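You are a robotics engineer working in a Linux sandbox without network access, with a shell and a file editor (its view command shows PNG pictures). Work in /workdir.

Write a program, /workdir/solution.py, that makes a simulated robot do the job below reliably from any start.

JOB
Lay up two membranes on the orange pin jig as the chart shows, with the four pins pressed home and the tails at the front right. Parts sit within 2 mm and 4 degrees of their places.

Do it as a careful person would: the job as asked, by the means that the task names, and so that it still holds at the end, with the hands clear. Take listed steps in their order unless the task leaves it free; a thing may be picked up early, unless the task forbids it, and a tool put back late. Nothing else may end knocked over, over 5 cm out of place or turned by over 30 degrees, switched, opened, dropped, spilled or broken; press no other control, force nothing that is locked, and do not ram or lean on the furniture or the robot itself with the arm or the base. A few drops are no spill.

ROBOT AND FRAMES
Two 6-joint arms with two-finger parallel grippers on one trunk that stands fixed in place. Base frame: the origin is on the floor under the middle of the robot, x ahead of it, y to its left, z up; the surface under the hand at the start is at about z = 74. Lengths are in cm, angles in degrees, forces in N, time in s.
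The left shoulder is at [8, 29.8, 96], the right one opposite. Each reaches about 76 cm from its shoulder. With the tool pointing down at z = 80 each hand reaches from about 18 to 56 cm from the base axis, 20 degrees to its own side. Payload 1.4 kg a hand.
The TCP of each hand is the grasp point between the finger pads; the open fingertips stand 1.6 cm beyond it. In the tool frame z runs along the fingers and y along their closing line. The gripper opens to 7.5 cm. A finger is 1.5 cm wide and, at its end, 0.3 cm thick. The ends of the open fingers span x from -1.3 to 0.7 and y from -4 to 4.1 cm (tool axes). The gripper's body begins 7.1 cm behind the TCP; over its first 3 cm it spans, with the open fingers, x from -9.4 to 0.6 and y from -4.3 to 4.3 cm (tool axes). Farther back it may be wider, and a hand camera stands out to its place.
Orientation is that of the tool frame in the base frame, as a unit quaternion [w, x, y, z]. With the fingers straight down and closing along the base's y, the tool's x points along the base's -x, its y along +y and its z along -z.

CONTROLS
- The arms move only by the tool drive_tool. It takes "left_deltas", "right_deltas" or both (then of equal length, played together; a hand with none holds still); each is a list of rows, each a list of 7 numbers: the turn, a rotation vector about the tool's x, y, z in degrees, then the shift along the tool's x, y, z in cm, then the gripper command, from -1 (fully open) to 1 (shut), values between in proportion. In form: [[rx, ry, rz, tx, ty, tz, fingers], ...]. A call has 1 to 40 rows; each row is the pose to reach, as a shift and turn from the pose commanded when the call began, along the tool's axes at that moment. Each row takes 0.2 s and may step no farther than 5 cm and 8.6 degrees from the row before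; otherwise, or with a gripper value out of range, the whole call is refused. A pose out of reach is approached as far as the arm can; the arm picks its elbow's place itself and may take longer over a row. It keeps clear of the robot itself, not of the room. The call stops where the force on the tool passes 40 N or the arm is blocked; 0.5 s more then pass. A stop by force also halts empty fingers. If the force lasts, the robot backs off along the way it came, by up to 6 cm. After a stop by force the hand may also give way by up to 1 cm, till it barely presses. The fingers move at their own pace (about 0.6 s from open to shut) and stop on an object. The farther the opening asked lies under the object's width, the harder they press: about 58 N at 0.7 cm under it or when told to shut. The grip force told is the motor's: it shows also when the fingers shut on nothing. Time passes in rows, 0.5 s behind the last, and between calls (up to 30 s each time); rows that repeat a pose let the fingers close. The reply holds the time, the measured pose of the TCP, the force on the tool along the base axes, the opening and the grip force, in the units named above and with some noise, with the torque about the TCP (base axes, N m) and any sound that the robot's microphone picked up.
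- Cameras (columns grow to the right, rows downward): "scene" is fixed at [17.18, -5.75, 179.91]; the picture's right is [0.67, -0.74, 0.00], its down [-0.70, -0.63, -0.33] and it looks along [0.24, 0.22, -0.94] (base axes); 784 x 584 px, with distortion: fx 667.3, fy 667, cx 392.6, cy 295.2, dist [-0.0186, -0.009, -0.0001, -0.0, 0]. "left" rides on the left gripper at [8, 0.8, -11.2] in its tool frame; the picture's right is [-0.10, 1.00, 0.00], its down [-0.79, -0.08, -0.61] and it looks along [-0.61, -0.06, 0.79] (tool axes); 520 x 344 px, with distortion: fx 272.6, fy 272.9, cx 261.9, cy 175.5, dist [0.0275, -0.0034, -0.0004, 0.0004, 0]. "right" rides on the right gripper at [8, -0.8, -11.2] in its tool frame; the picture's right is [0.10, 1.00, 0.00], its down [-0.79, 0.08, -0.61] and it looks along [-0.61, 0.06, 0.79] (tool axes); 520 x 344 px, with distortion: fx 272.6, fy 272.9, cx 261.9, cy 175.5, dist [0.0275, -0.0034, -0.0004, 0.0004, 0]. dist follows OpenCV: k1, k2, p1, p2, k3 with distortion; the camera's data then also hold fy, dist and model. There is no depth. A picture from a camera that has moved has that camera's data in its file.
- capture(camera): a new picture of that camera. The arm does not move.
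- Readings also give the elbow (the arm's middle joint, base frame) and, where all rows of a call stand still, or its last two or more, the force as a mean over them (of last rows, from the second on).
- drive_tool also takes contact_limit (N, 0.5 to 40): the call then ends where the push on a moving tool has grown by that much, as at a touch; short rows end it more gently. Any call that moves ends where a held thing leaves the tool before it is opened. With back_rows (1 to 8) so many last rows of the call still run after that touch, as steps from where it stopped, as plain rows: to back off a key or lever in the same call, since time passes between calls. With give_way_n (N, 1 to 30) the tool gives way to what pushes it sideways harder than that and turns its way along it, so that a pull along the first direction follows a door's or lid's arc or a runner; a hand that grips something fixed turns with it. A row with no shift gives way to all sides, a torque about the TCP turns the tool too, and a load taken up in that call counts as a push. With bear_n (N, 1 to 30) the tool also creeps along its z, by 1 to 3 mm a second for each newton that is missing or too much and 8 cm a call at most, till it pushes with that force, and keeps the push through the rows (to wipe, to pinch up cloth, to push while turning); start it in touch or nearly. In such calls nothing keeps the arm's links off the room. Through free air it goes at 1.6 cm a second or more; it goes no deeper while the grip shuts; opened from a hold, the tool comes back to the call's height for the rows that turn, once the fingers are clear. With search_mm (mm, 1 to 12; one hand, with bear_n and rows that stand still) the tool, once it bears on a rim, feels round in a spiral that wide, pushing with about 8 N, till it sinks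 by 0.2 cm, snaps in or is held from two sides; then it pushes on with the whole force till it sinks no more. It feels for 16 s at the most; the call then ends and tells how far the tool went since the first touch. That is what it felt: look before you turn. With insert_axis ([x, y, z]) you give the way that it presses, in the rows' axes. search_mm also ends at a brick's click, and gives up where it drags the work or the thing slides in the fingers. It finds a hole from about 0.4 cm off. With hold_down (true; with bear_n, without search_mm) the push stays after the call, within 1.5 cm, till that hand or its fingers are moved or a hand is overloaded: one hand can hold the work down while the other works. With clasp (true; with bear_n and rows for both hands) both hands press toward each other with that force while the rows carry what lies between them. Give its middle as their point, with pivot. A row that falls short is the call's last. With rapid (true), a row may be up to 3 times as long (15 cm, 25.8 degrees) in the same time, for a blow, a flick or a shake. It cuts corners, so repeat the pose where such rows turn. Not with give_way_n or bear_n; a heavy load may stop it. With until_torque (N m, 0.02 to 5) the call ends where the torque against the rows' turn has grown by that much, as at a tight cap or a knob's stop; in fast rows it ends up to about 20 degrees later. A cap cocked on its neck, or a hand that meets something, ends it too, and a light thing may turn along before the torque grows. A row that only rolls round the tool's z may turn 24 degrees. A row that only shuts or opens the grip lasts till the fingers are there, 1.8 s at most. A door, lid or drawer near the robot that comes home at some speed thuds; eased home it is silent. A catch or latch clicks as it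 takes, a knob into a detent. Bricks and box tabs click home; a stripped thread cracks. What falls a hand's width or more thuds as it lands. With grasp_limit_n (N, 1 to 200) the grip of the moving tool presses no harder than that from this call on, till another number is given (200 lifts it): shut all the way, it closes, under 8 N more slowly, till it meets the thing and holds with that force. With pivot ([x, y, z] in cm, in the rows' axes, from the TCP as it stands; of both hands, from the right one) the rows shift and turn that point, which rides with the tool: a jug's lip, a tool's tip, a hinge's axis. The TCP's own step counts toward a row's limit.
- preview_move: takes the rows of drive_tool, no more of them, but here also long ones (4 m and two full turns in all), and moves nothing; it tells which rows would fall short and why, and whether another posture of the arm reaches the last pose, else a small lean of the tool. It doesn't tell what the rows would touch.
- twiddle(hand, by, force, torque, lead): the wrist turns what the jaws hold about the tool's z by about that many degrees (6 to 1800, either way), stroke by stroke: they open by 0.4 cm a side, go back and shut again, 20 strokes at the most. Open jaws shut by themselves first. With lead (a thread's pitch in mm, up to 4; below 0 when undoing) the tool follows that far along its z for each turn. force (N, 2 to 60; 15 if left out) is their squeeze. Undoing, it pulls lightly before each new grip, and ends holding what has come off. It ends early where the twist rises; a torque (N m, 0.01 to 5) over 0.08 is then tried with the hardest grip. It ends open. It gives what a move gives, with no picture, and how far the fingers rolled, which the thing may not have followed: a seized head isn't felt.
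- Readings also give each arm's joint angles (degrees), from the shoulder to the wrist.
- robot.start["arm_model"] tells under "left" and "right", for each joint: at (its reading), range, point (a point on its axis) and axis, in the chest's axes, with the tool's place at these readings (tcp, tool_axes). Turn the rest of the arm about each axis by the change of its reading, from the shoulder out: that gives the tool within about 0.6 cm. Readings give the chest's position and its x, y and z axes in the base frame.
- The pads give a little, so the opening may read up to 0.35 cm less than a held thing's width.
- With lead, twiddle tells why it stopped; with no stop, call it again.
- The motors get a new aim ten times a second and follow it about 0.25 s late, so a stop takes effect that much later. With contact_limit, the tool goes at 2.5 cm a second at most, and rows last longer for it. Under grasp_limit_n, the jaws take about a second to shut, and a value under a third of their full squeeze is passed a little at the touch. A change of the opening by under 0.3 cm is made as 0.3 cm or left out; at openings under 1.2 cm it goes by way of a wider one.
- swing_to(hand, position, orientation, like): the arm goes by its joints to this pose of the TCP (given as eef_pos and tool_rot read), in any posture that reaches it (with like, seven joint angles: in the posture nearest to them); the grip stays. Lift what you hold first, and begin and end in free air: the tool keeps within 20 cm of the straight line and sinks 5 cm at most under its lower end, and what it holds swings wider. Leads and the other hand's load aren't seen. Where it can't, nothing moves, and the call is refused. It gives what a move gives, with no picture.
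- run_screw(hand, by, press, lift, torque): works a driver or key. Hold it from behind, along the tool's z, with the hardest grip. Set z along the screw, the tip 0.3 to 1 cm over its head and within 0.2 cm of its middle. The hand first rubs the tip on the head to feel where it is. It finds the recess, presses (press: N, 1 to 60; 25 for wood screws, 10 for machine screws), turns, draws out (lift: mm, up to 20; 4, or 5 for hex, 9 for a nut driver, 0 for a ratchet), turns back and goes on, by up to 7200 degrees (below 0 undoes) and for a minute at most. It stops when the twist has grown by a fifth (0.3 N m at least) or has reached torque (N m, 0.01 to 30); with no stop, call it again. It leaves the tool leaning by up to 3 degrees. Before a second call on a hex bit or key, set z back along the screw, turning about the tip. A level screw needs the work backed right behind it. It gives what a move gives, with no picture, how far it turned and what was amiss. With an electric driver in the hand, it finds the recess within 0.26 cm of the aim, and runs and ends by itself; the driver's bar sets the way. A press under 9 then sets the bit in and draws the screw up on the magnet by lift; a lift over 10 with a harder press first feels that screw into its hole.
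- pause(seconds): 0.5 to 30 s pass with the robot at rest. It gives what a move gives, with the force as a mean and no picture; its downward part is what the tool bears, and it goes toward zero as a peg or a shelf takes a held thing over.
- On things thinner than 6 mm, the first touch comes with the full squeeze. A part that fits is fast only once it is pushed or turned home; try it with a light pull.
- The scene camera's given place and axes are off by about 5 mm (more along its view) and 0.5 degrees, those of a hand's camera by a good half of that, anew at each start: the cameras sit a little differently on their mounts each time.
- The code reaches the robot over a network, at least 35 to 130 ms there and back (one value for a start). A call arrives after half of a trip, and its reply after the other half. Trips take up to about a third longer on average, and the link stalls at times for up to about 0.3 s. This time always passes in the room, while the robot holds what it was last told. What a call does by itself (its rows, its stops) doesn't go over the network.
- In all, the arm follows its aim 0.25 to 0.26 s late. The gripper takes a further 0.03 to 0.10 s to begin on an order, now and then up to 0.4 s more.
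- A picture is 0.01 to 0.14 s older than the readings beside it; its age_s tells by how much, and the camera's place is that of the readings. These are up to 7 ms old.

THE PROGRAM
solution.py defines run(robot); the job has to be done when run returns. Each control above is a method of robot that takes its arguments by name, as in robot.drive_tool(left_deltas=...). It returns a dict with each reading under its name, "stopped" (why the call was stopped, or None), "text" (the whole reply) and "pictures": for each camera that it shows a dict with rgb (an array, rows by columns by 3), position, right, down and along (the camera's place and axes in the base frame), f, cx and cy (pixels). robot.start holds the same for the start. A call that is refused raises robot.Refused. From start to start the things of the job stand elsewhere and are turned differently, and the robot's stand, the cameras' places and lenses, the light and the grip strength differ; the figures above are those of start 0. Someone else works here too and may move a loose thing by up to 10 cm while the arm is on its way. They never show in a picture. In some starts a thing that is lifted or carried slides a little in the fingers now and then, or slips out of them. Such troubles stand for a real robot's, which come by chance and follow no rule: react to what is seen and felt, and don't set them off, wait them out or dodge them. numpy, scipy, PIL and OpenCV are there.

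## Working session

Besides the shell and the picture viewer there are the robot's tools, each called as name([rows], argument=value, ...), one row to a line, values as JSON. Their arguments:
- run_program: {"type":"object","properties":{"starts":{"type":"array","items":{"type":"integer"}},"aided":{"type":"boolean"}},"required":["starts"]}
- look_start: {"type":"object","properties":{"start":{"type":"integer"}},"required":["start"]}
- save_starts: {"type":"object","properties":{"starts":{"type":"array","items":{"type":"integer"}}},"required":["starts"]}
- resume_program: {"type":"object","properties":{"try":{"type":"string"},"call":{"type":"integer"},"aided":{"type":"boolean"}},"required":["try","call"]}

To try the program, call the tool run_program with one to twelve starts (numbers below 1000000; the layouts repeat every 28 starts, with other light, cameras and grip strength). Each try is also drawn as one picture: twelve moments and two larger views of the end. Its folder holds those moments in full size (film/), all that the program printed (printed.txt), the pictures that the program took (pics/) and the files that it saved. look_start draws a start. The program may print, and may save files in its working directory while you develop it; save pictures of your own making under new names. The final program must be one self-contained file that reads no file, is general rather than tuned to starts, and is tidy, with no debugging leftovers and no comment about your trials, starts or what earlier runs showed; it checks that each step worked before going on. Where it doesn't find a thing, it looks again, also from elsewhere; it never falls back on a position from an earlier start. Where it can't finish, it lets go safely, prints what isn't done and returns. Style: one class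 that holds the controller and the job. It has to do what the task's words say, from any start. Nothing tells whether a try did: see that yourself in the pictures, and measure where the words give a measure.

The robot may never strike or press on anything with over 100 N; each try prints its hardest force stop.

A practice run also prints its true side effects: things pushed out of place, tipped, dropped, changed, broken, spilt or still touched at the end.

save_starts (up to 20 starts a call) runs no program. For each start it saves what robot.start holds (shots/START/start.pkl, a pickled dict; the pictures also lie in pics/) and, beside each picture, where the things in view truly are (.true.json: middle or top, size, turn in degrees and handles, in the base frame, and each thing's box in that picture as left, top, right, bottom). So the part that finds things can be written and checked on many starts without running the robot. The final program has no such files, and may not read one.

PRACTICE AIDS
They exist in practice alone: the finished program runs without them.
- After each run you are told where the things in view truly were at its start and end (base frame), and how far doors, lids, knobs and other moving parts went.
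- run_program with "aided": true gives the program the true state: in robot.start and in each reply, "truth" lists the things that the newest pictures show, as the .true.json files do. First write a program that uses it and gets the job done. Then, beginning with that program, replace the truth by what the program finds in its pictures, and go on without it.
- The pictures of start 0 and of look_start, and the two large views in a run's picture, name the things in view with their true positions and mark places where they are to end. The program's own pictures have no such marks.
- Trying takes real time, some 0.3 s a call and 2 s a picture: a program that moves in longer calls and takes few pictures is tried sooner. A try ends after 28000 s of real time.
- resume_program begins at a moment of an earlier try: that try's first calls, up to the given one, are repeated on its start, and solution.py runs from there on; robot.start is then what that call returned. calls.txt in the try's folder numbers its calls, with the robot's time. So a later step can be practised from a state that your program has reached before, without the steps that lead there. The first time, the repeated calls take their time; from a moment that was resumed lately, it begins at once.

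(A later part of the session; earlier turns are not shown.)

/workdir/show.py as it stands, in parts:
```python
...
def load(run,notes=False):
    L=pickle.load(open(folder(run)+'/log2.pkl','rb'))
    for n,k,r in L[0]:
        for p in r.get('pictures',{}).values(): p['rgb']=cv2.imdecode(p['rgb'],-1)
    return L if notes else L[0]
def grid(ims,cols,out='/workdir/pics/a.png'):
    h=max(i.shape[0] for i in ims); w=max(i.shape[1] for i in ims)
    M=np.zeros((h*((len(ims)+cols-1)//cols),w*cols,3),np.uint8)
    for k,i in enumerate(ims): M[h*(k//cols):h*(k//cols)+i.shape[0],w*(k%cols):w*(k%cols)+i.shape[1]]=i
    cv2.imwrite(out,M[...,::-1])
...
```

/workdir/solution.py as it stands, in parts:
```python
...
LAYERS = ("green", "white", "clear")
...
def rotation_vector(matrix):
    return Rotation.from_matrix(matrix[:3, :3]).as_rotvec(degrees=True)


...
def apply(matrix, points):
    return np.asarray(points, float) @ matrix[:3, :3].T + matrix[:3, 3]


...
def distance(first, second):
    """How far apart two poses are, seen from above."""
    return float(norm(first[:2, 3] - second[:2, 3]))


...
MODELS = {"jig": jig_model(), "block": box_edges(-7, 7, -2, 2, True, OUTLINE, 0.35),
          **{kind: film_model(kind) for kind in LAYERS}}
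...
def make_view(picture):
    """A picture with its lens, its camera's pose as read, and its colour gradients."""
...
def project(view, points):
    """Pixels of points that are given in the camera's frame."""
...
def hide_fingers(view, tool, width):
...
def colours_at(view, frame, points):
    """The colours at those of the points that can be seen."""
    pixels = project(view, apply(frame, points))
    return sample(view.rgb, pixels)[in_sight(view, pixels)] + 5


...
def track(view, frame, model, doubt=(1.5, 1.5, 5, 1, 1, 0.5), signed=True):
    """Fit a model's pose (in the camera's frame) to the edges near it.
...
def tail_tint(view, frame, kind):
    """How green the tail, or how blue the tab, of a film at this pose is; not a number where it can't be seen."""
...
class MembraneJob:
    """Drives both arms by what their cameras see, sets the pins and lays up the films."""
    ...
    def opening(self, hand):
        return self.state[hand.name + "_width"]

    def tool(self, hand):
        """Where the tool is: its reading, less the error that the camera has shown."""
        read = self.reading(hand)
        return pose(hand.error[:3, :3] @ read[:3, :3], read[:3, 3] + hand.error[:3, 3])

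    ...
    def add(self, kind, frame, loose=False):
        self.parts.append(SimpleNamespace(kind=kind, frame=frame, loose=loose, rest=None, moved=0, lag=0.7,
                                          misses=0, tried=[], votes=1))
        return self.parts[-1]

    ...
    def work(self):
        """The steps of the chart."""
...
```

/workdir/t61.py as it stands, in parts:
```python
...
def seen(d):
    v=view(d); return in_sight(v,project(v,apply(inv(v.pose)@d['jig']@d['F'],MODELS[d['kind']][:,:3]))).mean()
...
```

View /workdir/pics/a.png

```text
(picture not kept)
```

```bash
cd /workdir && cat p1_vision.py
```

```text
"""Lay up two keypad membranes on the pin jig.

Lengths are in cm and angles in degrees.  Poses are 4 x 4 matrices.  A part's own frame lies in
its top face: x along it toward the tails, y toward the pin holes, z up.
"""
import itertools
from functools import partial
from types import SimpleNamespace

import cv2
import numpy as np
from numpy.linalg import inv, norm
from scipy import fft
from scipy.spatial.transform import Rotation

TABLE_Z = 74.0
PLATE_Z = 75.2                          # top of the jig and of the pin block
REST_Z, TROUGH_Z = 76.05, 74.5          # a film on a rib of its rest, and between two ribs
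JIG_YAW, JIG_RADIUS = -90.0, 15.7       # tails to the right; the circle that the jig sweeps as it turns
HALVES = ((-1.2, -4.2), (-1.2, 4.2))    # middles of the two lay-ups on the jig
HOLES = ((-7.9, 1.3), (7.9, 1.3))       # pin holes of a film
KEYS = [(1.9 * i, 1.7 * j) for i in range(-3, 4) for j in (-1, 0, 1)]      # its dots or windows
PATCHES = ((9.6, 12, -2.5, -0.5), (-10.1, -9.3, 0.6, 1.8), (-10.1, -9.3, -2.2, -1),
           (-4.6, -3.4, -3.8, -3.1))    # dark marks on each half: x from, to, y from, to
SOCKETS = (-5.1, -1.7, 1.7, 5.1)        # pin places along the block
LAYERS = ("green", "white", "clear")
PINS = ("pin", "fallen")                # loose pins: standing, lying
PIN_DEPTH = 1.0                         # of a pin in the block, or home in its bush
FILM_WIDTH, TAIL_WIDTH, TAIL_Y = 5.6, 1.8, -1.5
GRIP_WIDTHS = {"pin": [0.8], "block": [4.0], **dict.fromkeys(LAYERS, [FILM_WIDTH, TAIL_WIDTH])}
EXTENTS = {"jig": (-13, 13, 8.8), "block": (-7, 7, 2), "rest": (-9, 9, 11.8), "pin": (-0.4, 0.4, 0.4),
           "green": (-9, 12.8, 2.8), "white": (-9, 9, 2.8), "clear": (-9, 12.8, 2.8)}   # least x, most x, half width
SOLIDS = {"jig": [(-13, 13, -8.8, 8.8, 0)], "block": [(-7, 7, -2, 2, 0)],      # boxes: x from, to, y from, to, top
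          "pin": [(-0.4, 0.4, -0.4, 0.4, 3)], "fallen": [(-1.5, 1.5, -0.4, 0.4, 0.8)],
          "rest": [(-7.5, 7.5, -11.5, 11.5, -1.55)] + [(-6.7, 6.7, y - 1.5, y + 1.5, -0.05) for y in (-9, 0, 9)],
          "white": [(-9, 9, -2.8, 2.8, 0)],
          **dict.fromkeys(("green", "clear"), [(-9, 9, -2.8, 2.8, 0), (9, 12.8, -2.4, -0.6, 0)])}
SEATED_PIN = (-0.4, 0.4, -0.4, 0.4, 2)
RIB_PITCH = 9.0                         # of the films on a rest
OPEN = 7.5
FINGER = np.array([(0.5, 0.87, -1.6), (0.5, 0.25, 1.6), (0.5, 0, 1.6), (-0.72, 0, 1.6), (-3.19, 0, -1.8)])


# ---------------------------------------------------------------- poses

def pose(rotation=None, position=(0, 0, 0)):
    matrix = np.eye(4)
    if rotation is not None:
        matrix[:3, :3] = rotation
    matrix[:3, 3] = position
    return matrix


def shift(x=0.0, y=0.0, z=0.0):
    return pose(None, (x, y, z))


def turn(x=0.0, y=0.0, z=0.0):
    """The pose turned by this rotation vector."""
    return pose(cv2.Rodrigues(np.radians([x, y, z]))[0])


def level(x, y, z, yaw):
    return shift(x, y, z) @ turn(z=yaw)


def rotation_vector(matrix):
    return Rotation.from_matrix(matrix[:3, :3]).as_rotvec(degrees=True)


def yaw_of(matrix):
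    return float(np.degrees(np.arctan2(matrix[1, 0], matrix[0, 0])))


def tilt_of(matrix):
    return float(np.degrees(np.arccos(np.clip(matrix[2, 2], -1, 1))))


def wrap(angle):
    return (angle + 180) % 360 - 180


def apply(matrix, points):
    return np.asarray(points, float) @ matrix[:3, :3].T + matrix[:3, 3]


def upright(matrix):
    """The nearest proper rotation."""
    left, _, right = np.linalg.svd(matrix)
    return left @ right


def footprint(kind, margin=0.0):
    """The corners of a part."""
    low, high, half = np.array(EXTENTS[kind]) + (-margin, margin, margin)
    return np.array([(low, -half, 0), (high, -half, 0), (high, half, 0), (low, half, 0)])


def beyond(kind, points):
    """How far points (x, y, ... in a part's frame) lie outside that part's outline."""
    low, high, half = EXTENTS[kind]
    return np.max([low - points[0], points[0] - high, abs(points[1]) - half], axis=0)


def covers(kind, points, margin=0.0):
    """Whether such points lie over or under the part."""
    return beyond(kind, points) < margin


def distance(first, second):
    """How far apart two poses are, seen from above."""
    return float(norm(first[:2, 3] - second[:2, 3]))


def flattened(frame, height=None):
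    return level(*frame[:2, 3], frame[2, 3] if height is None else height, yaw_of(frame))


def laid_pose(kind, index):
    """Where a film belongs on a half, in the jig's frame."""
    return shift(*HALVES[index], 0.08 * (LAYERS.index(kind) + 1))


def holes_off(frame):
    """How far the holes of a film at this pose, in the frame of its place, lie beside and above their bushes."""
    holes = np.c_[HOLES, (0, 0)]
    miss = apply(frame, holes) - holes
    return SimpleNamespace(aside=norm(miss[:, :2], axis=1).max(), lower=miss[:, 2].min(), upper=miss[:, 2].max())


def pushed_jig(frame, spot, way):
    """Where the jig comes to lie when a spot of it is pushed along `way`."""
    step = way / 4
    for _ in range(4):
        sideways = frame[:2, :2] @ (-spot[1, 3], spot[0, 3])
        spin = sideways @ step / ((0.9 * JIG_RADIUS) ** 2 + sideways @ sideways)
        frame = shift(*(step - spin * sideways)) @ frame @ turn(z=np.degrees(spin))
    return frame


# ---------------------------------------------------------------- edge models of the parts
# A model is a table of edge points: x, y, z, the level normal toward the brighter side, and a group.

OUTLINE, DOTS, MARKS, LAID = 0, 1, 2, 3


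def circle_edges(x, y, radius, bright, group, count=6):
    angle = (np.arange(count) + 0.5) * 2 * np.pi / count
    out = np.c_[np.cos(angle), np.sin(angle)]
    return np.c_[[x, y] + radius * out, np.zeros(count), -out if bright else out, np.full(count, group)]


def line_edges(start, end, group, step=0.6):
    """An edge that has its brighter side on the left."""
    start, end = np.array(start, float), np.array(end, float)
    length = norm(end - start)
    count = max(2, round(length / step))
    along = (end - start) / length
    points = start + np.outer((np.arange(count) + 0.5) / count, end - start)
    return np.c_[points, np.tile([0, -along[1], along[0], group], (count, 1))]


def box_edges(x0, x1, y0, y1, bright, group, step=0.6):
    corners = [(x0, y0), (x1, y0), (x1, y1), (x0, y1)][::1 if bright else -1]
    return np.vstack([line_edges(corners[i - 1], corners[i], group, step) for i in range(4)])


def dot_edges(x, y, radius, bright):
    return np.vstack([circle_edges(x + along, y + across, radius, bright, DOTS) for along, across in KEYS])


def film_model(kind):
    """The outline, dots and holes of a film; the white one has windows for dots, and no tail."""
    sides = [((-8.7, -2.8), (8.3, -2.8)), ((8.7, 2.8), (-8.7, 2.8)), ((-9, 2.5), (-9, -2.5))]
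    if kind == "white":
        sides += [((9, -2.3), (9, 2.5))]
    else:
        sides += [((9, -0.4), (9, 2.5)), ((9.2, -2.4), (12.7, -2.4)), ((12.7, -0.6), (9.2, -0.6)),
                  ((12.8, -2.3), (12.8, -0.7))]
    parts = [line_edges(a, b, OUTLINE) for a, b in sides]
    parts += [dot_edges(0, 0, 0.4, False) if kind == "white" else dot_edges(0, 0, 0.27, True)]
    parts += [circle_edges(x, y, 0.6, False, MARKS, 16) for x, y in HOLES]
    return np.vstack(parts)


def jig_model():
    """The jig's outline between its notches, and the dots and marks of both halves."""
    parts = [line_edges((-12.5, -8.8), (12.5, -8.8), OUTLINE), line_edges((12.5, 8.8), (-12.5, 8.8), OUTLINE)]
    for low, high in ((-8.4, -4.4), (-1.3, 4.0), (7.1, 8.4)):
        parts += [line_edges((13, low), (13, high), OUTLINE, 0.4), line_edges((-13, high), (-13, low), OUTLINE, 0.4)]
    for x, y in HALVES:
        parts += [dot_edges(x, y, 0.23, False)]
        parts += [box_edges(x + x0, x + x1, y + y0, y + y1, False, MARKS, 0.35) for x0, x1, y0, y1 in PATCHES]
    return np.vstack(parts)


def block_models(eye):
    """The block as seen from `eye`: each side that faces it may show best at its top or at its foot."""
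    def toward(edges):
        return ((eye[:2] - edges[:, :2]) * edges[:, 3:5]).sum(1) / norm(eye[:2] - edges[:, :2], axis=1)

    top, rims = MODELS["block"], np.vstack([circle_edges(x, 0, 0.45, False, DOTS, 16) for x in SOCKETS])
    end, side = ((toward(top) < 0) & (abs(top[:, axis]) > 0.5) for axis in (3, 4))
    return [np.vstack([top + np.outer(low, (0, 0, TABLE_Z - PLATE_Z, 0, 0, 0)), rims[toward(rims) > 0.3]])
            for low in (0 * end, end, side, end | side)]


def laid_edges(kind, index):
    """The outline and dots of a film that is laid on a half of the jig."""
    model = MODELS[kind][(MODELS[kind][:, 5] != MARKS) & (MODELS[kind][:, 0] < 9.1)]
    return np.c_[apply(laid_pose(kind, index), model[:, :3]), model[:, 3:5], np.full(len(model), LAID)]


MODELS = {"jig": jig_model(), "block": box_edges(-7, 7, -2, 2, True, OUTLINE, 0.35),
          **{kind: film_model(kind) for kind in LAYERS}}


# ---------------------------------------------------------------- pictures

BRIGHTNESS = np.float32([0.2, 0.7, 0.1])
TINTED = 1.13       # the least ratio of two colours in a film's tail


def make_view(picture):
    """A picture with its lens, its camera's pose as read, and its colour gradients."""
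    rgb = np.asarray(picture["rgb"])[..., :3].astype(np.float32)
    smooth = cv2.GaussianBlur(rgb, (0, 0), 0.7)
    grey = smooth @ BRIGHTNESS
    scale = 1 / (8 * (cv2.GaussianBlur(grey, (0, 0), 3)[..., None] + 25))
    axes = np.array([picture["right"], picture["down"], picture["along"]], float).T
    dist = np.zeros(5) if picture.get("dist") is None else np.array(picture["dist"], float)
    return SimpleNamespace(
        rgb=rgb, grey=grey, pose=pose(upright(axes), picture["position"]), dist=dist,
        focal=np.array([picture["f"], picture.get("fy", picture["f"])]),
        centre=np.array([picture["cx"], picture["cy"]]), hidden=np.zeros(grey.shape, np.uint8),
        gradients=(cv2.Sobel(smooth, -1, 1, 0) * scale, cv2.Sobel(smooth, -1, 0, 1) * scale))


def project(view, points):
    """Pixels of points that are given in the camera's frame."""
    depth = np.maximum(points[..., 2], 0.1)
    x, y = np.clip(points[..., 0] / depth, -1.8, 1.8), np.clip(points[..., 1] / depth, -1.8, 1.8)
    k1, k2, p1, p2, _ = view.dist
    r2 = x * x + y * y
    gain = 1 + r2 * (k1 + k2 * r2)
    bent = np.stack([x * gain + 2 * p1 * x * y + p2 * (r2 + 2 * x * x),
                     y * gain + 2 * p2 * x * y + p1 * (r2 + 2 * y * y)], -1)
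    return bent * view.focal + view.centre


def sample(image, pixels):
    pixels = np.asarray(pixels, np.float32)
    grid = pixels if pixels.ndim == 3 else pixels[None]
    values = cv2.remap(image, grid[..., 0], grid[..., 1], cv2.INTER_LINEAR, borderMode=cv2.BORDER_REPLICATE)
    return values if pixels.ndim == 3 else values[0]


def in_sight(view, pixels, margin=2):
    rows, columns = view.grey.shape
    inside = ((pixels >= margin) & (pixels <= (columns - 1 - margin, rows - 1 - margin))).all(-1)
    return inside & (sample(view.hidden, pixels) == 0)


def hide(view, frame, points, margin=3):
    """Mark the outline of these points (of a frame given in the camera's) as hidden."""
    hull = cv2.convexHull(np.round(project(view, apply(frame, points))).astype(np.int32))
    cv2.fillConvexPoly(view.hidden, hull, 255)
    cv2.polylines(view.hidden, [hull], True, 255, 2 * margin + 1)


def hide_fingers(view, tool, width):
    for side in (-1, 1):
        for piece in (((0.5, 0, 1.6), (0.5, 0.25, 1.6), (-0.6, 0, 1.6), (0.5, 0.85, -1.6), (-9.4, 0, -7.1)),
                      ((0.5, 0, -1.6), (0.5, 0.85, -1.6), (0.5, 2.4, -5), (0.5, 2.7, -6.3), (0.5, 2.4, -9),
                       (-9.4, 0, -7.1))):
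            hide(view, tool, [(x, side * (width / 2 + y), z) for x, y, z in piece])
    hide(view, tool, [(0.5, y, z) for y in (-4.5, 4.5) for z in (-6.3, -9.5)])


def hide_edges(view, frame, kind):
    """Mark the outline of a part as hidden, and the windows and holes of a white film."""
    cv2.polylines(view.hidden, [np.round(project(view, apply(frame, footprint(kind)))).astype(np.int32)], True, 255, 4)
    for spots, radius in ((KEYS, 0.5), (HOLES, 0.7)) if kind == "white" else ():
        for x, y in spots:
            hide(view, frame, circle_edges(x, y, radius, False, MARKS, 12)[:, :3], 0)


def plane_pixels(view, plane, half, density):
    """Pixels of a square grid in a plane (given in the camera's frame)."""
    xs, ys = (np.arange(-round(h * density), round(h * density) + 1) / density for h in half)
    x, y = np.meshgrid(xs, ys)
    return project(view, apply(plane, np.dstack([x, y, 0 * x])))


def colours_at(view, frame, points):
    """The colours at those of the points that can be seen."""
    pixels = project(view, apply(frame, points))
    return sample(view.rgb, pixels)[in_sight(view, pixels)] + 5


def edge_matches(view, points, across, reach, signed):
    """For each edge point: its pixel, its normal, and how far along that the picture's edge lies."""
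    pixels = project(view, points)
    steps = project(view, points + 0.05 * across[0]) - pixels
    tangent = project(view, points + 0.05 * across[1]) - pixels
    normal = tangent[:, ::-1] * (1, -1) / (norm(tangent, axis=1)[:, None] + 1e-9)
    per_cm = (steps * normal).sum(1) / 0.05
    normal *= np.sign(per_cm)[:, None]
    span = np.maximum(reach * abs(per_cm), 2.0)
    places = np.linspace(-1, 1, 25)
    line = pixels[:, None] + (span[:, None] * places)[..., None] * normal[:, None]
    right, down = (sample(gradient, line) for gradient in view.gradients)
    change = right * normal[:, :1, None] + down * normal[:, 1:, None]
    rise = np.sqrt((change ** 2).mean(-1)) * np.where(signed[:, None], np.sign(change @ BRIGHTNESS), 1)
    middle, steepest = rise[:, 1:-1], np.sqrt((right ** 2 + down ** 2).mean(-1))[:, 1:-1]
    peak = (middle >= rise[:, :-2]) & (middle > rise[:, 2:]) & (middle > 0.7 * steepest)
    merit = peak * np.sqrt(np.maximum(middle, 0)) * np.exp(-places[1:-1] ** 2)
    best, rows = merit.argmax(1), np.arange(len(points))
    before, at, after = rise[rows, best], rise[rows, best + 1], rise[rows, best + 2]
    fine = (after - before) / np.maximum(2 * (2 * at - before - after), 1e-9)
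    offset = (places[best + 1] + np.clip(fine, -0.5, 0.5) * (places[1] - places[0])) * span
    strength = np.where(peak[rows, best], at, 0)
    return pixels, normal, offset, strength, span


def track(view, frame, model, doubt=(1.5, 1.5, 5, 1, 1, 0.5), signed=True):
    """Fit a model's pose (in the camera's frame) to the edges near it.

    `doubt` tells how far the given pose may be off: three turns, then three shifts.  Unless
    `signed`, either side of an outline or dot may be the brighter one."""
    points, outward, groups = model[:, :3], np.c_[model[:, 3:5], np.zeros(len(model))], model[:, 5]
    sideways = np.cross([0, 0, 1], outward)
    stiffness = np.diag(1 / np.r_[np.radians(doubt[:3]), doubt[3:]] ** 2)
    signed = (groups == MARKS) | (signed & (groups != LAID))
    moved = np.zeros(6)
    for reach in (0.6, 0.4, 0.25, 0.15, 0.15):
        across = (outward @ frame[:3, :3].T, sideways @ frame[:3, :3].T)
        pixels, normal, offset, strength, span = edge_matches(view, apply(frame, points), across, reach, signed)
        seen = in_sight(view, pixels)
        found = seen & (strength > 0.008)
        if found.sum() < 10:
            return None
        inside = apply(frame, points[found])
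        pull = normal[found] * view.focal / inside[:, 2:]
        slope = np.c_[pull, -(pull * inside[:, :2]).sum(1) / inside[:, 2]] @ frame[:3, :3]
        jacobian = np.c_[np.cross(points[found], slope), slope]
        trust = np.clip(strength[found] / 0.03, 0, 1) / 0.5 ** 2
        step, weight = np.zeros(6), trust
        for softness in (0.8, 0.4, 0.25, 0.18):
            miss = offset[found] - jacobian @ step
            weight = trust / (1 + (miss / (softness * span[found])) ** 2) ** 2
            information = jacobian.T @ (weight[:, None] * jacobian)
            step = np.linalg.solve(information + stiffness, jacobian.T @ (weight * offset[found]) - stiffness @ moved)
        moved += step
        frame = frame @ pose(cv2.Rodrigues(step[:3])[0], step[3:])
    hit = found & (abs(offset) < 1.0)
    share = [hit[groups == group].sum() / max(1, seen[groups == group].sum()) for group in (OUTLINE, DOTS, MARKS, LAID)]
    worth = np.where(groups == MARKS, 2, 1)
    return SimpleNamespace(frame=frame, hit=hit, seen=seen, share=share, fit=hit.sum() / seen.sum(), shown=seen.mean(),
                           score=float(worth @ (2.3 * hit - 1.3 * seen)))


def best_fit(fits):
    return max(filter(None, fits), key=lambda fit: fit.score, default=None)


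def search(view, planes, kind, model, radius, yaws, signed, count=8, density=4):
    """The best few rough poses of a part in these planes, within `radius` (x, y) of their origins."""
    power = 1 if signed else 2          # as complex numbers, opposite gradients have the same square
    half = np.array(radius, float) + norm(model[:, :2], axis=1).max() + 1
    middle = np.round(half * density).astype(int)
    shape = [fft.next_fast_len(2 * n + 1) for n in middle[::-1]]
    low = middle - np.round(np.array(radius) * density).astype(int)
    window = (slice(low[1], 2 * middle[1] - low[1] + 1), slice(low[0], 2 * middle[0] - low[0] + 1))
    waves = np.add.outer(fft.fftfreq(shape[0]) ** 2, fft.fftfreq(shape[1]) ** 2)
    blur = np.exp(-2 * (np.pi * 0.7) ** 2 * waves).astype(np.float32) / len(model)
    templates = []
    for spin in np.exp(1j * np.radians(yaws)):
        places = (model[:, 0] + 1j * model[:, 1]) * spin * density
        template = np.zeros(shape, np.complex64)
        np.add.at(template, (np.round(places.imag).astype(int), np.round(places.real).astype(int)),
                  ((model[:, 3] + 1j * model[:, 4]) * spin) ** power)
        templates.append(blur * np.conj(fft.fft2(template)))
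    results = []
    for plane in planes:
        pixels = plane_pixels(view, plane, middle / density, 2 * density)
        grey = cv2.GaussianBlur(np.log(sample(view.grey, pixels) + 25), (0, 0), 1.2)[::2, ::2]
        field = (cv2.Sobel(grey, -1, 1, 0) + 1j * cv2.Sobel(grey, -1, 0, 1)) / 8
        field = field ** power / (abs(field) ** power + (0.03 / power) ** power) * in_sight(view, pixels[::2, ::2])
        spectrum = fft.fft2(field.astype(np.complex64), shape)
        scores = np.array([fft.ifft2(spectrum * template).real[window] for template in templates])
        for _ in range(2 * count):
            index, row, column = np.unravel_index(scores.argmax(), scores.shape)
            frame = plane @ level(*((low + (column, row) - middle) / density), 0, yaws[index])
            alike, gap = abs(wrap(np.array(yaws) - yaws[index])) < 15, density
            if kind_fits(view, frame, kind):
                results.append((float(scores[index, row, column]), frame))
            else:
                alike, gap = slice(None), 3 * density
            scores[alike, max(0, row - gap):row + gap + 1, max(0, column - gap):column + gap + 1] = -1
    return [frame for _, frame in sorted(results, key=lambda result: -result[0])[:count + len(planes) // 3]]


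def kind_fits(view, frame, kind):
    """Whether the colour of a fitted part is that of its kind; glare may whiten much of it."""
    if kind == "block":
        points = [(x, y, 0) for x in np.linspace(-6.4, 6.4, 9) for y in (-1.5, 1.5)]
    elif kind == "jig":
        points = [(x, y, 0) for x in np.linspace(-12, 12, 13) for y in (-8.3, 0, 8)]
    else:
        points = [(x, y, 0) for x in np.arange(-6.65, 7, 1.9) for y in (-2.45, -0.85, 0.85, 2.45)]
    red, green, blue = colours_at(view, frame, points).T
    if len(red) < 4:
        return False
    if kind == "jig":
        return np.percentile(red / np.maximum(green, blue), 70) > 1.25
    if kind == "block":
        return np.median(green / red) < 1.3 and np.median(red / blue) < 1.35 and np.median(green) > 80
    return (np.percentile(green ** 2 / (red * blue), 70) > 1.45) == (kind == "green")


def tail_tint(view, frame, kind):
    """How green the tail, or how blue the tab, of a film at this pose is; not a number where it can't be seen."""
    if kind == "white":
        return np.inf
    along = (11.7, 12.1, 12.5) if kind == "clear" else (9.5, 10.5, 11.5)
    red, green, blue = colours_at(view, frame, [(x, y, 0) for x in along for y in (-2.2, -1.8, -1.3, -0.8)]).T
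    return np.percentile(blue / green if kind == "clear" else green / red, 70) if len(red) > 6 else np.nan


def find(view, kind, near, radius, yaws, model, spread=0, steady=False, signed=True):
    """The best fit of a part within `radius` of a pose (base frame), or None.

    With a `spread`, planes that are tilted by so many degrees, and higher and lower ones, are tried too.
    `steady` tells that the pose stems from a picture taken close by, and deserves more trust.
    Unless `signed`, edges count whichever side is the brighter; then only a fit that scores well will do."""
    expected = inv(view.pose) @ near
    planes = [expected @ shift(z=1.4 * up) @ turn(spread * x, spread * y)
              for x, y, up in itertools.product((0, -1, 1) if spread else (0,), repeat=3)]
    lean, height = (spread, 1.5) if spread else (1.5, 0.3 if steady else 0.6)
    doubt, fits = (lean, lean, 8, 2, 2, height), []
    for frame in search(view, planes, kind, model, radius, yaws, signed) + [expected]:
        for edges in block_models(inv(frame)[:3, 3]) if kind == "block" else [model]:
            fit = track(view, frame, edges, doubt, signed)
            fit = track(view, fit.frame, edges, doubt, signed) if fit and fit.fit > 0.3 else None
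            if fit and kind_fits(view, fit.frame, kind):
                moved = inv(expected) @ fit.frame
                aside = norm(moved[:2, 3])
                fit.score -= (tilt_of(moved) / lean) ** 2 + (moved[2, 3] / height) ** 2 + 8 * (moved[0, 0] < 0)
                fit.score -= 4 * min(aside, 3) + 14 * steady * min(aside / 0.45, 1) ** 2
                plausible = tilt_of(moved) < 8 + 2 * spread and tilt_of(view.pose @ fit.frame) < 33
                if plausible and (signed or fit.score > 40):
                    fits.append(fit)
    return best_fit(fits)


def find_fingers(view, width):
    """The tool's pose in the camera's frame, as the open fingers' outlines show it; or None."""
    tips, edges = apply(view.tool, (0, 0, 1.6)), []
    for side in (-1, 1):
        corners = apply(view.tool, FINGER * (1, side, 1) + (0, side * width / 2, 0))
        for start, end, count in zip(corners, corners[1:], (12, 3, 6, 10)):
            along = end[:2] / end[2] - start[:2] / start[2]
            across = np.r_[side * along[::-1] * (1, -1) / norm(along), OUTLINE]
            points = start - tips + np.outer((np.arange(count) + 0.5) / count, end - start)
            edges.append(np.c_[points, np.tile(across, (count, 1))])
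    fits = [track(view, shift(*tips) @ shift(x, y), np.vstack(edges), (0.3, 0.3, 0.5, 0.5, 0.5, 0.6), signed=False)
            for x in (0, -0.35, 0.35) for y in (0, -0.25, 0.25)]
    fit = best_fit(fits)
    return shift(*(fit.frame[:3, 3] - tips)) @ view.tool if fit and fit.fit > 0.7 else None


def unlike_ground(view):
    """For each pixel, from 0 to 1, how unlike the green table or orange jig around it is; thin lines don't count."""
    red, green, blue = np.moveaxis(np.log(cv2.GaussianBlur(view.rgb, (0, 0), 0.5) + 10), 2, 0)

    def rise(values, ground, usual):
        weight = np.float32(ground & (view.hidden == 0))
        total, count = (cv2.GaussianBlur(image, (0, 0), 16) for image in (weight * (values - usual), weight))
        return values - usual - total / (count + 0.001)

    jig, table = red - green > 0.4, red - green < -0.1
    unlike_table = np.maximum(rise(red, table, 4.0) / 0.7, rise(red - green, table, -0.4) / 0.18)
    unlike_jig = np.minimum(rise(blue - red, jig, -1.1) / 0.23, 2.5 + 5 * rise(green, jig, 4.0))
    unlike = np.clip(np.minimum(unlike_jig, unlike_table), 0, 1)
    return cv2.morphologyEx(unlike, cv2.MORPH_OPEN, cv2.getStructuringElement(cv2.MORPH_ELLIPSE, (5, 5)))


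def pin_scores(view, inner, outer, middles, axis):
    """How well pins at these middles, pointing along `axis`, fill the map `inner` and spare the map `outer`."""
    ray = middles - view.pose[:3, 3]
    ray /= norm(ray, axis=1)[:, None]
    side = np.cross(axis, ray)
    side /= norm(side, axis=1)[:, None] + 1e-9
    onward = np.cross(ray, side)
    heels = middles - 1.5 * axis - 0.4 * abs(ray @ axis)[:, None] * onward

    def mean(image, start, places):
        along, across, farther = np.array(places).T[..., None, None]
        pixels = project(view, apply(inv(view.pose), start + along * axis + across * side + farther * onward))
        return np.where(in_sight(view, pixels), sample(image, pixels), 0.3).mean(0)

    body = mean(inner, middles, [(along, across, 0) for along in (-1.4, -0.8, -0.1, 0.6) for across in (-0.3, 0, 0.3)]
                + [(1, 0, 0), (1.2, 0, 0), (1.4, 0, 0)])
    flanks = [mean(outer, middles, [(along, 0.58 * sign, 0) for along in (-1.4, -0.7, 0, 0.7)] + [(1.4, 0.4 * sign, 0)])
              for sign in (-1, 1)]
    ends = mean(outer, heels, [(0, 0, -0.15), (0, 0, -0.35)]) + mean(outer, middles, [(1.5, 0, 0.2), (1.5, 0, 0.4)])
    return body - 0.6 * np.maximum(*flanks) - 0.25 * ends


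def find_pins(view, spots, clutter):
    """The likeliest standing pin and fallen pin on a grid of spots: for each, how well it shows and its pose.

    A pin's frame lies on the ground under its middle; a fallen pin points along x.  `clutter` masks
    marks in the picture that are not to count against a pin beside them."""
    unlike = unlike_ground(view)
    inner, outer = (np.where(clutter, np.minimum(unlike, most), unlike) for most in (0.7, 0.2))
    fine = np.array(list(itertools.product(np.arange(-6, 7) / 20, np.arange(-6, 7) / 20, (0,))))

    def best(spots, yaws, height):
        axes = [turn(z=yaw)[:3, 0] for yaw in yaws] if len(yaws) > 1 else [np.array([0, 0, 1])]
        scores = np.array([pin_scores(view, inner, outer, spots + (0, 0, height), axis) for axis in axes])
        which, where = np.unravel_index(scores.argmax(), scores.shape)
        return scores.max(), level(*spots[where], yaws[which])

    found = {}
    for kind, height, yaws, turns in (("pin", 1.5, [0], [0]),
                                      ("fallen", 0.4, range(0, 360, 12), np.r_[-8:9:2, 172:189:2])):
        pixels = project(view, apply(inv(view.pose), spots + (0, 0, 1.4 * height)))
        values = (sample(inner, pixels) * in_sight(view, pixels)).ravel()
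        likely = np.argsort(-values)[:np.clip((values > 0.4).sum(), 1, 8000)]
        rough = best(spots.reshape(-1, 3)[likely], yaws, height)[1]
        found[kind] = best(rough[:3, 3] + fine, yaw_of(rough) + np.array(turns), height)
    score, frame = found["pin"]     # its foot mirrors the ground, so that it seems a little farther off than it is
    found["pin"] = score, shift(*(0.2 * (view.pose - frame)[:2, 3] / distance(view.pose, frame))) @ frame
    return found
```

```bash
cd /workdir && cat mock.py; cat devwrap.py; ls *.py | tr '\n' ' '
```

```text
from solution import *
from show import load
def mock(run,call):
    """the job's state at the last note before this call"""
    L,N=load(run,True)
    job=MembraneJob(SimpleNamespace(start=L[0][2])); job.note=lambda *a:None
    n=[n for n in N if n[0]<=call][-1]
    job.state=[x[2] for x in L[:call+1] if 'left_eef_pos' in x[2]][-1]
    for h,(e,ld),m in zip(job.hands,n[2],n[5]):
        h.error=e; h.mount=m; h.gauged=True
    for k,f in n[3]: job.add(k,f)
    job.laid=[x if isinstance(x,int) else len(x) for x in n[4]]
    for f in job.known(*LAYERS):
        r=job.rest_near(f)
        if r is not None:
            p=inv(r.frame)@f.frame; f.rib=level(0,9*round(p[1,3]/9),0,0); f.rest=r; f.frame=r.frame@f.rib
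    jig=job.part('jig'); job.wall=apply(jig.frame,footprint('jig'))[:,0].max()+2
    job.front=min(apply(p.frame,footprint(p.kind))[:,0].min() for p in job.known('block','rest'))
    return job,L,N


# ---- development wrapper
import sys, pickle, time
np.set_printoptions(precision=2, suppress=True, linewidth=200)
class Logged:
    def __init__(s,robot): s.robot=robot; s.start=robot.start; s.Refused=robot.Refused; s.log=[('start',{},robot.start)]; s.notes=[]
    def __getattr__(s,name):
        f=getattr(s.robot,name)
        def call(**k):
            r=f(**k); s.log.append((name,k,r))
            x=[l[:170] for l in r['text'].split('\n') if not l.startswith(('left_','right_','chest','t:','left j','right j','taken','stops so far','head pan'))]
            if x: print('   #',len(s.log)-1,name,x)
            return r
        return call
def _note(self,*a):
    print(len(self.robot.log)-1,*a,flush=True)
    self.robot.notes.append((len(self.robot.log)-1,a[0],[(h.error.copy(),h.load and (h.load.kind,h.load.frame.copy())) for h in self.hands],[(p.kind,p.frame.copy()) for p in getattr(self,'parts',[])],list(self.laid),[getattr(h,'mount',None) for h in self.hands]))
MembraneJob.note=_note
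def run(robot):
    out=sys.stdout; sys.stdout=open('out.txt','w'); R=Logged(robot); t=time.process_time()
    try:
        MembraneJob(R).run(); R.capture(camera='scene')
    finally:
        print('cpu %.0f'%(time.process_time()-t)); sys.stdout.flush()
        for n,k,r in R.log:
            for p in r.get('pictures',{}).values(): p['rgb']=cv2.imencode('.png',np.ascontiguousarray(p['rgb']))[1]
        pickle.dump((R.log,R.notes),open('log2.pkl','wb'))
        out.write(''.join(l for l in open('out.txt') if l.startswith(('Not ','Stopped'))))
base.py bench.py chk.py core.py dev.py devwrap.py dig.py e1.py e2.py e3.py e4.py e60.py e61.py e62.py e63.py e64.py ed.py exp1.py exp2.py exp3.py final.py kin.py mkfinal.py mock.py mont.py p1_vision.py p2_arm.py p3_job.py rep.py show.py solution.py stress.py stress_t.py sum.py t1.py t10.py t11.py t12.py t13.py t14.py t15.py t16.py t17.py t18.py t19.py t2.py t20.py t21.py t22.py t23.py t24.py t25.py t26.py t27.py t28.py t29.py t3.py t30.py t31.py t32.py t33.py t34.py t35.py t36.py t37.py t38.py t39.py t4.py t40.py t41.py t42.py t43.py t44.py t5.py t50.py t51.py t52.py t53.py t54.py t55.py t56.py t57.py t6.py t60.py t61.py t62.py t63.py t64.py t65.py t66.py t67.py t68.py t7.py t70.py t71.py t8.py t9.py vis0.py vis1.py 
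```

```bash
cd /workdir && cat > replay.py <<'EOF'
import solution as S
from solution import *
from show import load, grid
class Stop(BaseException): pass
class Replay:
    Refused=type('Refused',(Exception,),{})
    def __init__(s,L,last): s.L=L; s.i=0; s.last=last; s.start=L[0][2]
    def __getattr__(s,name):
        def call(**k):
            s.i+=1
            if s.i>s.last: raise Stop()
            assert s.L[s.i][0]==name,(s.i,name,s.L[s.i][0])
            return s.L[s.i][2]
        return call
def replay(run,last,hook=None,quiet=True):
    L=load(run); R=Replay(L,last); job=MembraneJob(R)
    job.note=(lambda *a:None) if quiet else (lambda *a:print(R.i,*a))
    if hook: hook(job,R)
    try: job.work()
    except Stop: pass
    return job,L
def draw(view,frame,model,col=(255,0,0),im=None,sc=2):
    if im is None: im=cv2.resize(view.rgb.astype(np.uint8),None,fx=sc,fy=sc,interpolation=cv2.INTER_CUBIC)
    for p in project(view,apply(frame,model[:,:3])): cv2.circle(im,tuple(int(round(x)) for x in (p+0.5)*sc-0.5),1,col,-1)
    return im
EOF
cat > t72.py <<'EOF'
from replay import *
import pickle
calls=[]
f0=S.find
def hook(job,R):
    def f(view,kind,*a,**k):
        r=f0(view,kind,*a,**k)
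        if kind=='block': calls.append((R.i,view.__class__(**{x:(y.copy() if hasattr(y,'copy') else y) for x,y in vars(view).items()}),a,r))
        return r
    S.find=f
replay('57_123',22,hook)
ims=[]
for i,view,a,r in calls:
    exp=inv(view.pose)@a[0]
    print(i,a[4:],r and (round(r.fit,2),r.hit.sum(),r.seen.sum(),round(r.score),np.array(r.share),(inv(exp)@r.frame)[:3,3],rotation_vector(inv(exp)@r.frame)))
    pts=[(x,y,0) for x in np.linspace(-6.4,6.4,9) for y in (-1.5,1.5)]
    red,green,blue=colours_at(view,exp,pts).T
    print('    colours',np.median(green/red),np.median(red/blue),np.median(green),len(red))
    if i>=15 and (not ims or ims[-1][0]!=i):
        im=draw(view,exp,MODELS['block'],(255,0,0))
        if r: draw(view,r.frame,MODELS['block'],(0,255,255),im)
        ims.append((i,im))
grid([x[1] for x in ims],2)
EOF
python3 t72.py
```

```text
3 (0,) (np.float64(0.99), np.int64(129), np.int64(130), 104, array([0.99, 1.  , 0.  , 0.  ]), array([-22.49,   7.18,   1.28]), array([-4.08, -1.89, 89.81]))
    colours 1.3998011 0.8725126 61.98828 4
13 (0, False, True) (np.float64(0.97), np.int64(58), np.int64(60), 48, array([1.  , 0.83, 0.  , 0.  ]), array([ 0.83, -0.29,  0.59]), array([-1.64, -1.99,  0.79]))
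    colours 0.88161474 1.3011959 208.83594 9
15 (0, True, True) (np.float64(0.48), np.int64(45), np.int64(94), -45, array([0.51, 0.33, 0.  , 0.  ]), array([-5.44,  0.08,  0.19]), array([-0.38,  0.67, -0.06]))
    colours 0.83624876 1.3739526 207.28516 11
15 (5, True, True) (np.float64(0.66), np.int64(55), np.int64(83), -11, array([0.69, 0.56, 0.  , 0.  ]), array([-3.68, -0.27, -0.83]), array([-8.11,  3.  , -0.66]))
    colours 0.83624876 1.3739526 207.28516 11
18 (0, False, True) (np.float64(0.95), np.int64(115), np.int64(121), 105, array([1.  , 0.77, 0.  , 0.  ]), array([-0.13, -0.17, -0.3 ]), array([-0.13,  1.62, -0.09]))
    colours 0.8413004 1.3501935 218.34375 17
20 (0, False, True) (np.float64(0.33), np.int64(35), np.int64(105), -69, array([0.34, 0.3 , 0.  , 0.  ]), array([-9.53, -0.08, -0.5 ]), array([-0.23,  1.02, -0.7 ]))
    colours 0.8353463 1.3563931 214.125 9
20 (5, False, True) (np.float64(0.47), np.int64(49), np.int64(105), -36, array([0.46, 0.48, 0.  , 0.  ]), array([-6.97,  0.08, -0.08]), array([-3.63,  1.12, -0.53]))
    colours 0.8353463 1.3563931 214.125 9
22 (0, False, True) (np.float64(0.37), np.int64(47), np.int64(126), -69, array([0.44, 0.08, 0.  , 0.  ]), array([-9.98,  2.75,  0.52]), array([ 0.05, -0.44,  0.05]))
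    colours 0.8354303 1.3579602 206.36816 17
22 (5, False, True) (np.float64(0.74), np.int64(95), np.int64(129), 25, array([0.9 , 0.11, 0.  , 0.  ]), array([-8.61,  8.14,  5.62]), array([-1.38, -1.12, -0.03]))
    colours 0.8354303 1.3579602 206.36816 17
```

```bash
cd /workdir && grep -n "TINTED\|tail_tint\|colours_at\|unlike_ground\|\.rgb\|\.grey" p3_job.py p2_arm.py; ls -d runs/*/ | wc -l; ls runs/*/log2.pkl | wc -l; ls runs/*/log2.pkl | sed 's/runs\///; s/_start.*//' | uniq -c | tr '\n' ' '; nproc; sed -n 708,812p p3_job.py
```

```text
p3_job.py:1148:        if not (fit and kind_fits(view, fit.frame, kind) and tail_tint(view, fit.frame, kind) > TINTED):
p3_job.py:1149:            self.note("laid", kind, "fit %.2f" % (fit.fit if fit else 0), fit and "%.2f" % tail_tint(view, fit.frame, kind), "[]")
p3_job.py:1158:        self.note("laid", kind, "fit %.2f" % fit.fit, np.array(list(vars(off).values())), "%.2f" % tail_tint(view, fit.frame, kind), other and round(other.score), "[]" * (not laid))
200
185
      1 013       1 014       1 015       1 016       1 017       8 019      10 020       1 021       2 022       6 023       4 024       3 025       3 026       6 027       1 028       1 029       8 030       6 031       4 032       6 034       3 035       4 036       5 037       4 038       4 039       4 040       6 041       6 042       3 043       6 045       3 046       4 047       4 048       6 049       4 050       3 051       6 052       4 053       4 054      12 055       4 056      12 057 2
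            self.put_down(hand)
            self.look_at(hand, self.known(film.kind)[-1])
        return True

    def on_table(self, points):
        beside = abs(points[:, 1] - self.part("jig").frame[1, 3])
        return points[:, 0].min() > self.front - 3 and points[:, 0].max() < self.wall + 8 and beside.max() < 50

    def settled(self, film, frame, most):
        """This pose of a film, raised or lowered by at most so much till the film just touches what is under it."""
        return shift(z=-np.clip(self.clearance(apply(frame, FILM_POINTS), -0.3, film).min(), -most, most)) @ frame

    # ------------------------------------------------------------ pins

    def pins_in(self, view, middle, radius):
        """The likeliest standing and fallen pin within `radius` of `middle`, on the table or on the jig."""
        camera, jig = inv(view.pose), self.part("jig").frame
        for part in self.known("block", "rest", *LAYERS):
            top = footprint(part.kind, 0.1 if part.kind == "block" else 0.8)
            hide(view, camera @ part.frame, np.vstack([top, top - (0, 0, part.frame[2, 3] - TABLE_Z)]), 1)
        ring = circle_edges(0, 0, 0.7, False, MARKS, 12)[:, :3]
        for frame in self.seated_pins():
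            hide(view, camera @ frame, np.vstack([ring, ring + (0, 0, 2)]), 1)
        marks = SimpleNamespace(**{**vars(view), "hidden": 0 * view.hidden})
        for bush in BUSHES:
            hide(marks, camera @ jig @ bush, ring, 1)
        for half, (x0, x1, y0, y1) in itertools.product(HALVES, PATCHES):
            hide(marks, camera @ jig @ shift(*half), list(itertools.product((x0, x1), (y0, y1), (0,))), 1)
        x, y = np.meshgrid(*(centre + np.arange(-half, half, 0.15) for centre, half in zip(middle, radius)))
        x = np.clip(x, self.front - 2, self.wall + 1)
        on_jig = covers("jig", apply(inv(jig), np.dstack([x, y, 0 * x])).T).T
        return find_pins(view, np.dstack([x, y, np.where(on_jig, PLATE_Z, TABLE_Z)]), marks.hidden)

    def seated_pins(self):
        """Where pins stand out of the jig, or may stand out of the block."""
        return ([jig.frame @ BUSHES[index] for jig in self.known("jig") for index in self.pins]
                + [block.frame @ shift(x) for block in self.known("block") for x in self.sockets])

    def measure_pin(self, hand, pin, view):
        """Follow a loose pin by the jig, and mend its place where the picture shows it well.

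        A standing pin shows badly between the fingers.  The way a fallen one points is decided by vote."""
        jig = self.part("jig")
        place = inv(jig.frame) @ pin.frame
        self.gauge(hand, view)
        pin.frame = jig.frame @ place
        score, frame = self.pins_in(view, pin.frame[:2, 3], (1.2, 1.2))[pin.kind]
        self.note("measure " + pin.kind, "%.2f" % score, frame[:3, 3], "%.0f" % yaw_of(frame))
        agreement = (inv(pin.frame) @ frame)[0, 0]
        if pin.kind == "fallen" and score > 0.5 and abs(agreement) > 0.9:
            pin.votes += np.sign(agreement) * self.on_clean_spot(frame)
            if agreement < 0 <= pin.votes:
                frame = frame @ level((inv(frame) @ pin.frame)[0, 3], 0, 0, 180)
            pin.frame, pin.votes = frame, abs(pin.votes)
        elif pin.kind == "pin" and score > 0.3 and (self.tool(hand) - frame)[2, 3] > 4.2:
            bush = min(jig.frame @ BUSHES, key=lambda bush: distance(bush, frame))
            pin.frame = shift(*bush[:2, 3], PLATE_Z - 0.3) if distance(bush, frame) < 0.45 else frame
        return True

    def on_clean_spot(self, frame):
        return any(distance(self.part("jig").frame @ spot, frame) < 2 for spot in CLEAN_SPOTS)

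    def examine(self, place):
        """Look at a place from two sides; note a pin there, standing or fallen, if both pictures agree on one."""
        hand, looks, merits = self.nearer_hand(place), [], {}
        for aside in next(self.sides):
            view = self.view_of(hand, place, aside, 7)
            self.gauge(hand, view)
            looks.append({kind: (score, inv(self.part("jig").frame) @ frame)
                          for kind, (score, frame) in self.pins_in(view, place[:2, 3], (5, 5)).items()})
        for kind in looks[0]:
            scores, frames = zip(*(look[kind] for look in looks))
            crossing = abs((inv(frames[0]) @ frames[1])[1, 0])
            merits[kind] = np.mean(scores) - 0.15 * min(2, distance(*frames)) - 0.3 * crossing
        kind = max(merits, key=merits.get)
        _, frame = max((look[kind] for look in looks), key=lambda entry: entry[0])
        frame = self.part("jig").frame @ frame
        self.note("examine", kind, np.array(list(merits.values())), frame[:3, 3], "%.0f" % yaw_of(frame))
        return merits[kind] > 0.23 and bool(self.add(kind, frame, loose=True))

    def look_for_pin(self):
        """Search for a pin where it left the hand, then all over the table; if it isn't seen, try the block again."""
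        lost, self.lost = self.lost, None
        if lost is not None:
            if self.examine(lost):
                return
            block = self.part("block").frame
            near = [x for x in SOCKETS if x not in self.sockets and distance(block @ shift(x), lost) < 2]
            self.sockets += near
            if near or self.examine(lost):
                return
        centre = self.part("jig").frame[:2, 3]
        for aside, ahead in itertools.product((0,) if self.sockets else (0, -16, 16, -32, 32), (-20, -9, 0)):
            place = shift(*centre + (ahead, aside), TABLE_Z)
            hand = self.nearer_hand(place)
            self.travel(hand, self.within_reach(hand, place @ grip_pose(0, 13, 0), 10), PIN_GAP)
            view = self.see(hand)
            self.gauge(hand, view)
            for _ in range(2):
                found = self.pins_in(view, place[:2, 3] + (5, 0), (18, 18))
                score, frame = max(found.values(), key=lambda entry: entry[0])
                self.note("stray", frame[:3, 3], "%.2f" % score)
                if score > 0.4 and self.examine(frame):
                    return
                hide(view, inv(view.pose) @ frame, footprint("pin", 2.5))
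```

```bash
cd /workdir && cat > t73.py <<'EOF'
import solution as S
from solution import *
import pickle,glob,sys,re
S.kind_fits=lambda *a:True
part=int(sys.argv[1]); out=[]
def stats(view,frame,kind):
    if kind == "block": points = [(x, y, 0) for x in np.linspace(-6.4, 6.4, 9) for y in (-1.5, 1.5)]
    elif kind == "jig": points = [(x, y, 0) for x in np.linspace(-12, 12, 13) for y in (-8.3, 0, 8)]
    else: points = [(x, y, 0) for x in np.arange(-6.65, 7, 1.9) for y in (-2.45, -0.85, 0.85, 2.45)]
    return colours_at(view,frame,points)
dirs=[d for d in sorted(glob.glob('runs/*/log2.pkl')) if int(d[5:8])>=30]
seen=set()
for d in dirs[::-1]:
    st=d.split('start')[1].split('/')[0]
    if st in seen: continue
    seen.add(st)
    if len(seen)%2!=part: continue
    L,N=pickle.load(open(d,'rb'))
    job=MembraneJob(SimpleNamespace(start={**L[0][2],'pictures':{k:{**p,'rgb':cv2.imdecode(p['rgb'],-1)} for k,p in L[0][2]['pictures'].items()}}))
    lines=[l.split() for l in open(d.replace('log2.pkl','out.txt')) if re.match(r'\d+ measure (left|right) \w+ fit',l)]
    count={}
    for l in lines:
        i,hand,kind,fit=int(l[0]),l[2],l[3],float(l[5])
        if fit<0.8 or L[i][0]!='capture': continue
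        count[hand,kind]=count.get((hand,kind),0)+1
        if count[hand,kind] not in (1,2,4,7): continue
        later=[n for n in N if n[0]>i]
        if not later or len(later[0])<6: continue
        n=later[0]
        p=dict(L[i][2]['pictures'][hand]); p['rgb']=cv2.imdecode(p['rgb'],-1)
        view=make_view(p); h=job.hands[hand=='right']; h.error=n[2][hand=='right'][0]; job.state=[x[2] for x in L[:i+1] if 'left_eef_pos' in x[2]][-1]
        view.tool=n[5][hand=='right']; view.pose=job.tool(h)@inv(view.tool); hide_fingers(view,view.tool,job.opening(h))
        fs=[f for k,f in n[3] if k==kind]
        if not fs: continue
        f=min(fs,key=lambda f:distance(f,view.pose))
        r=track(view,inv(view.pose)@f,MODELS[kind])
        if r and r.fit>0.7:
            out.append((st,hand,kind,i,stats(view,r.frame,kind),tail_tint(view,r.frame,kind) if kind in LAYERS else 0))
pickle.dump(out,open(f'col{part}.pkl','wb')); print(len(out),len(seen))
EOF
(python3 t73.py 0 & python3 t73.py 1; wait) 2>&1 | tail
```

```text
706 57
702 57
```

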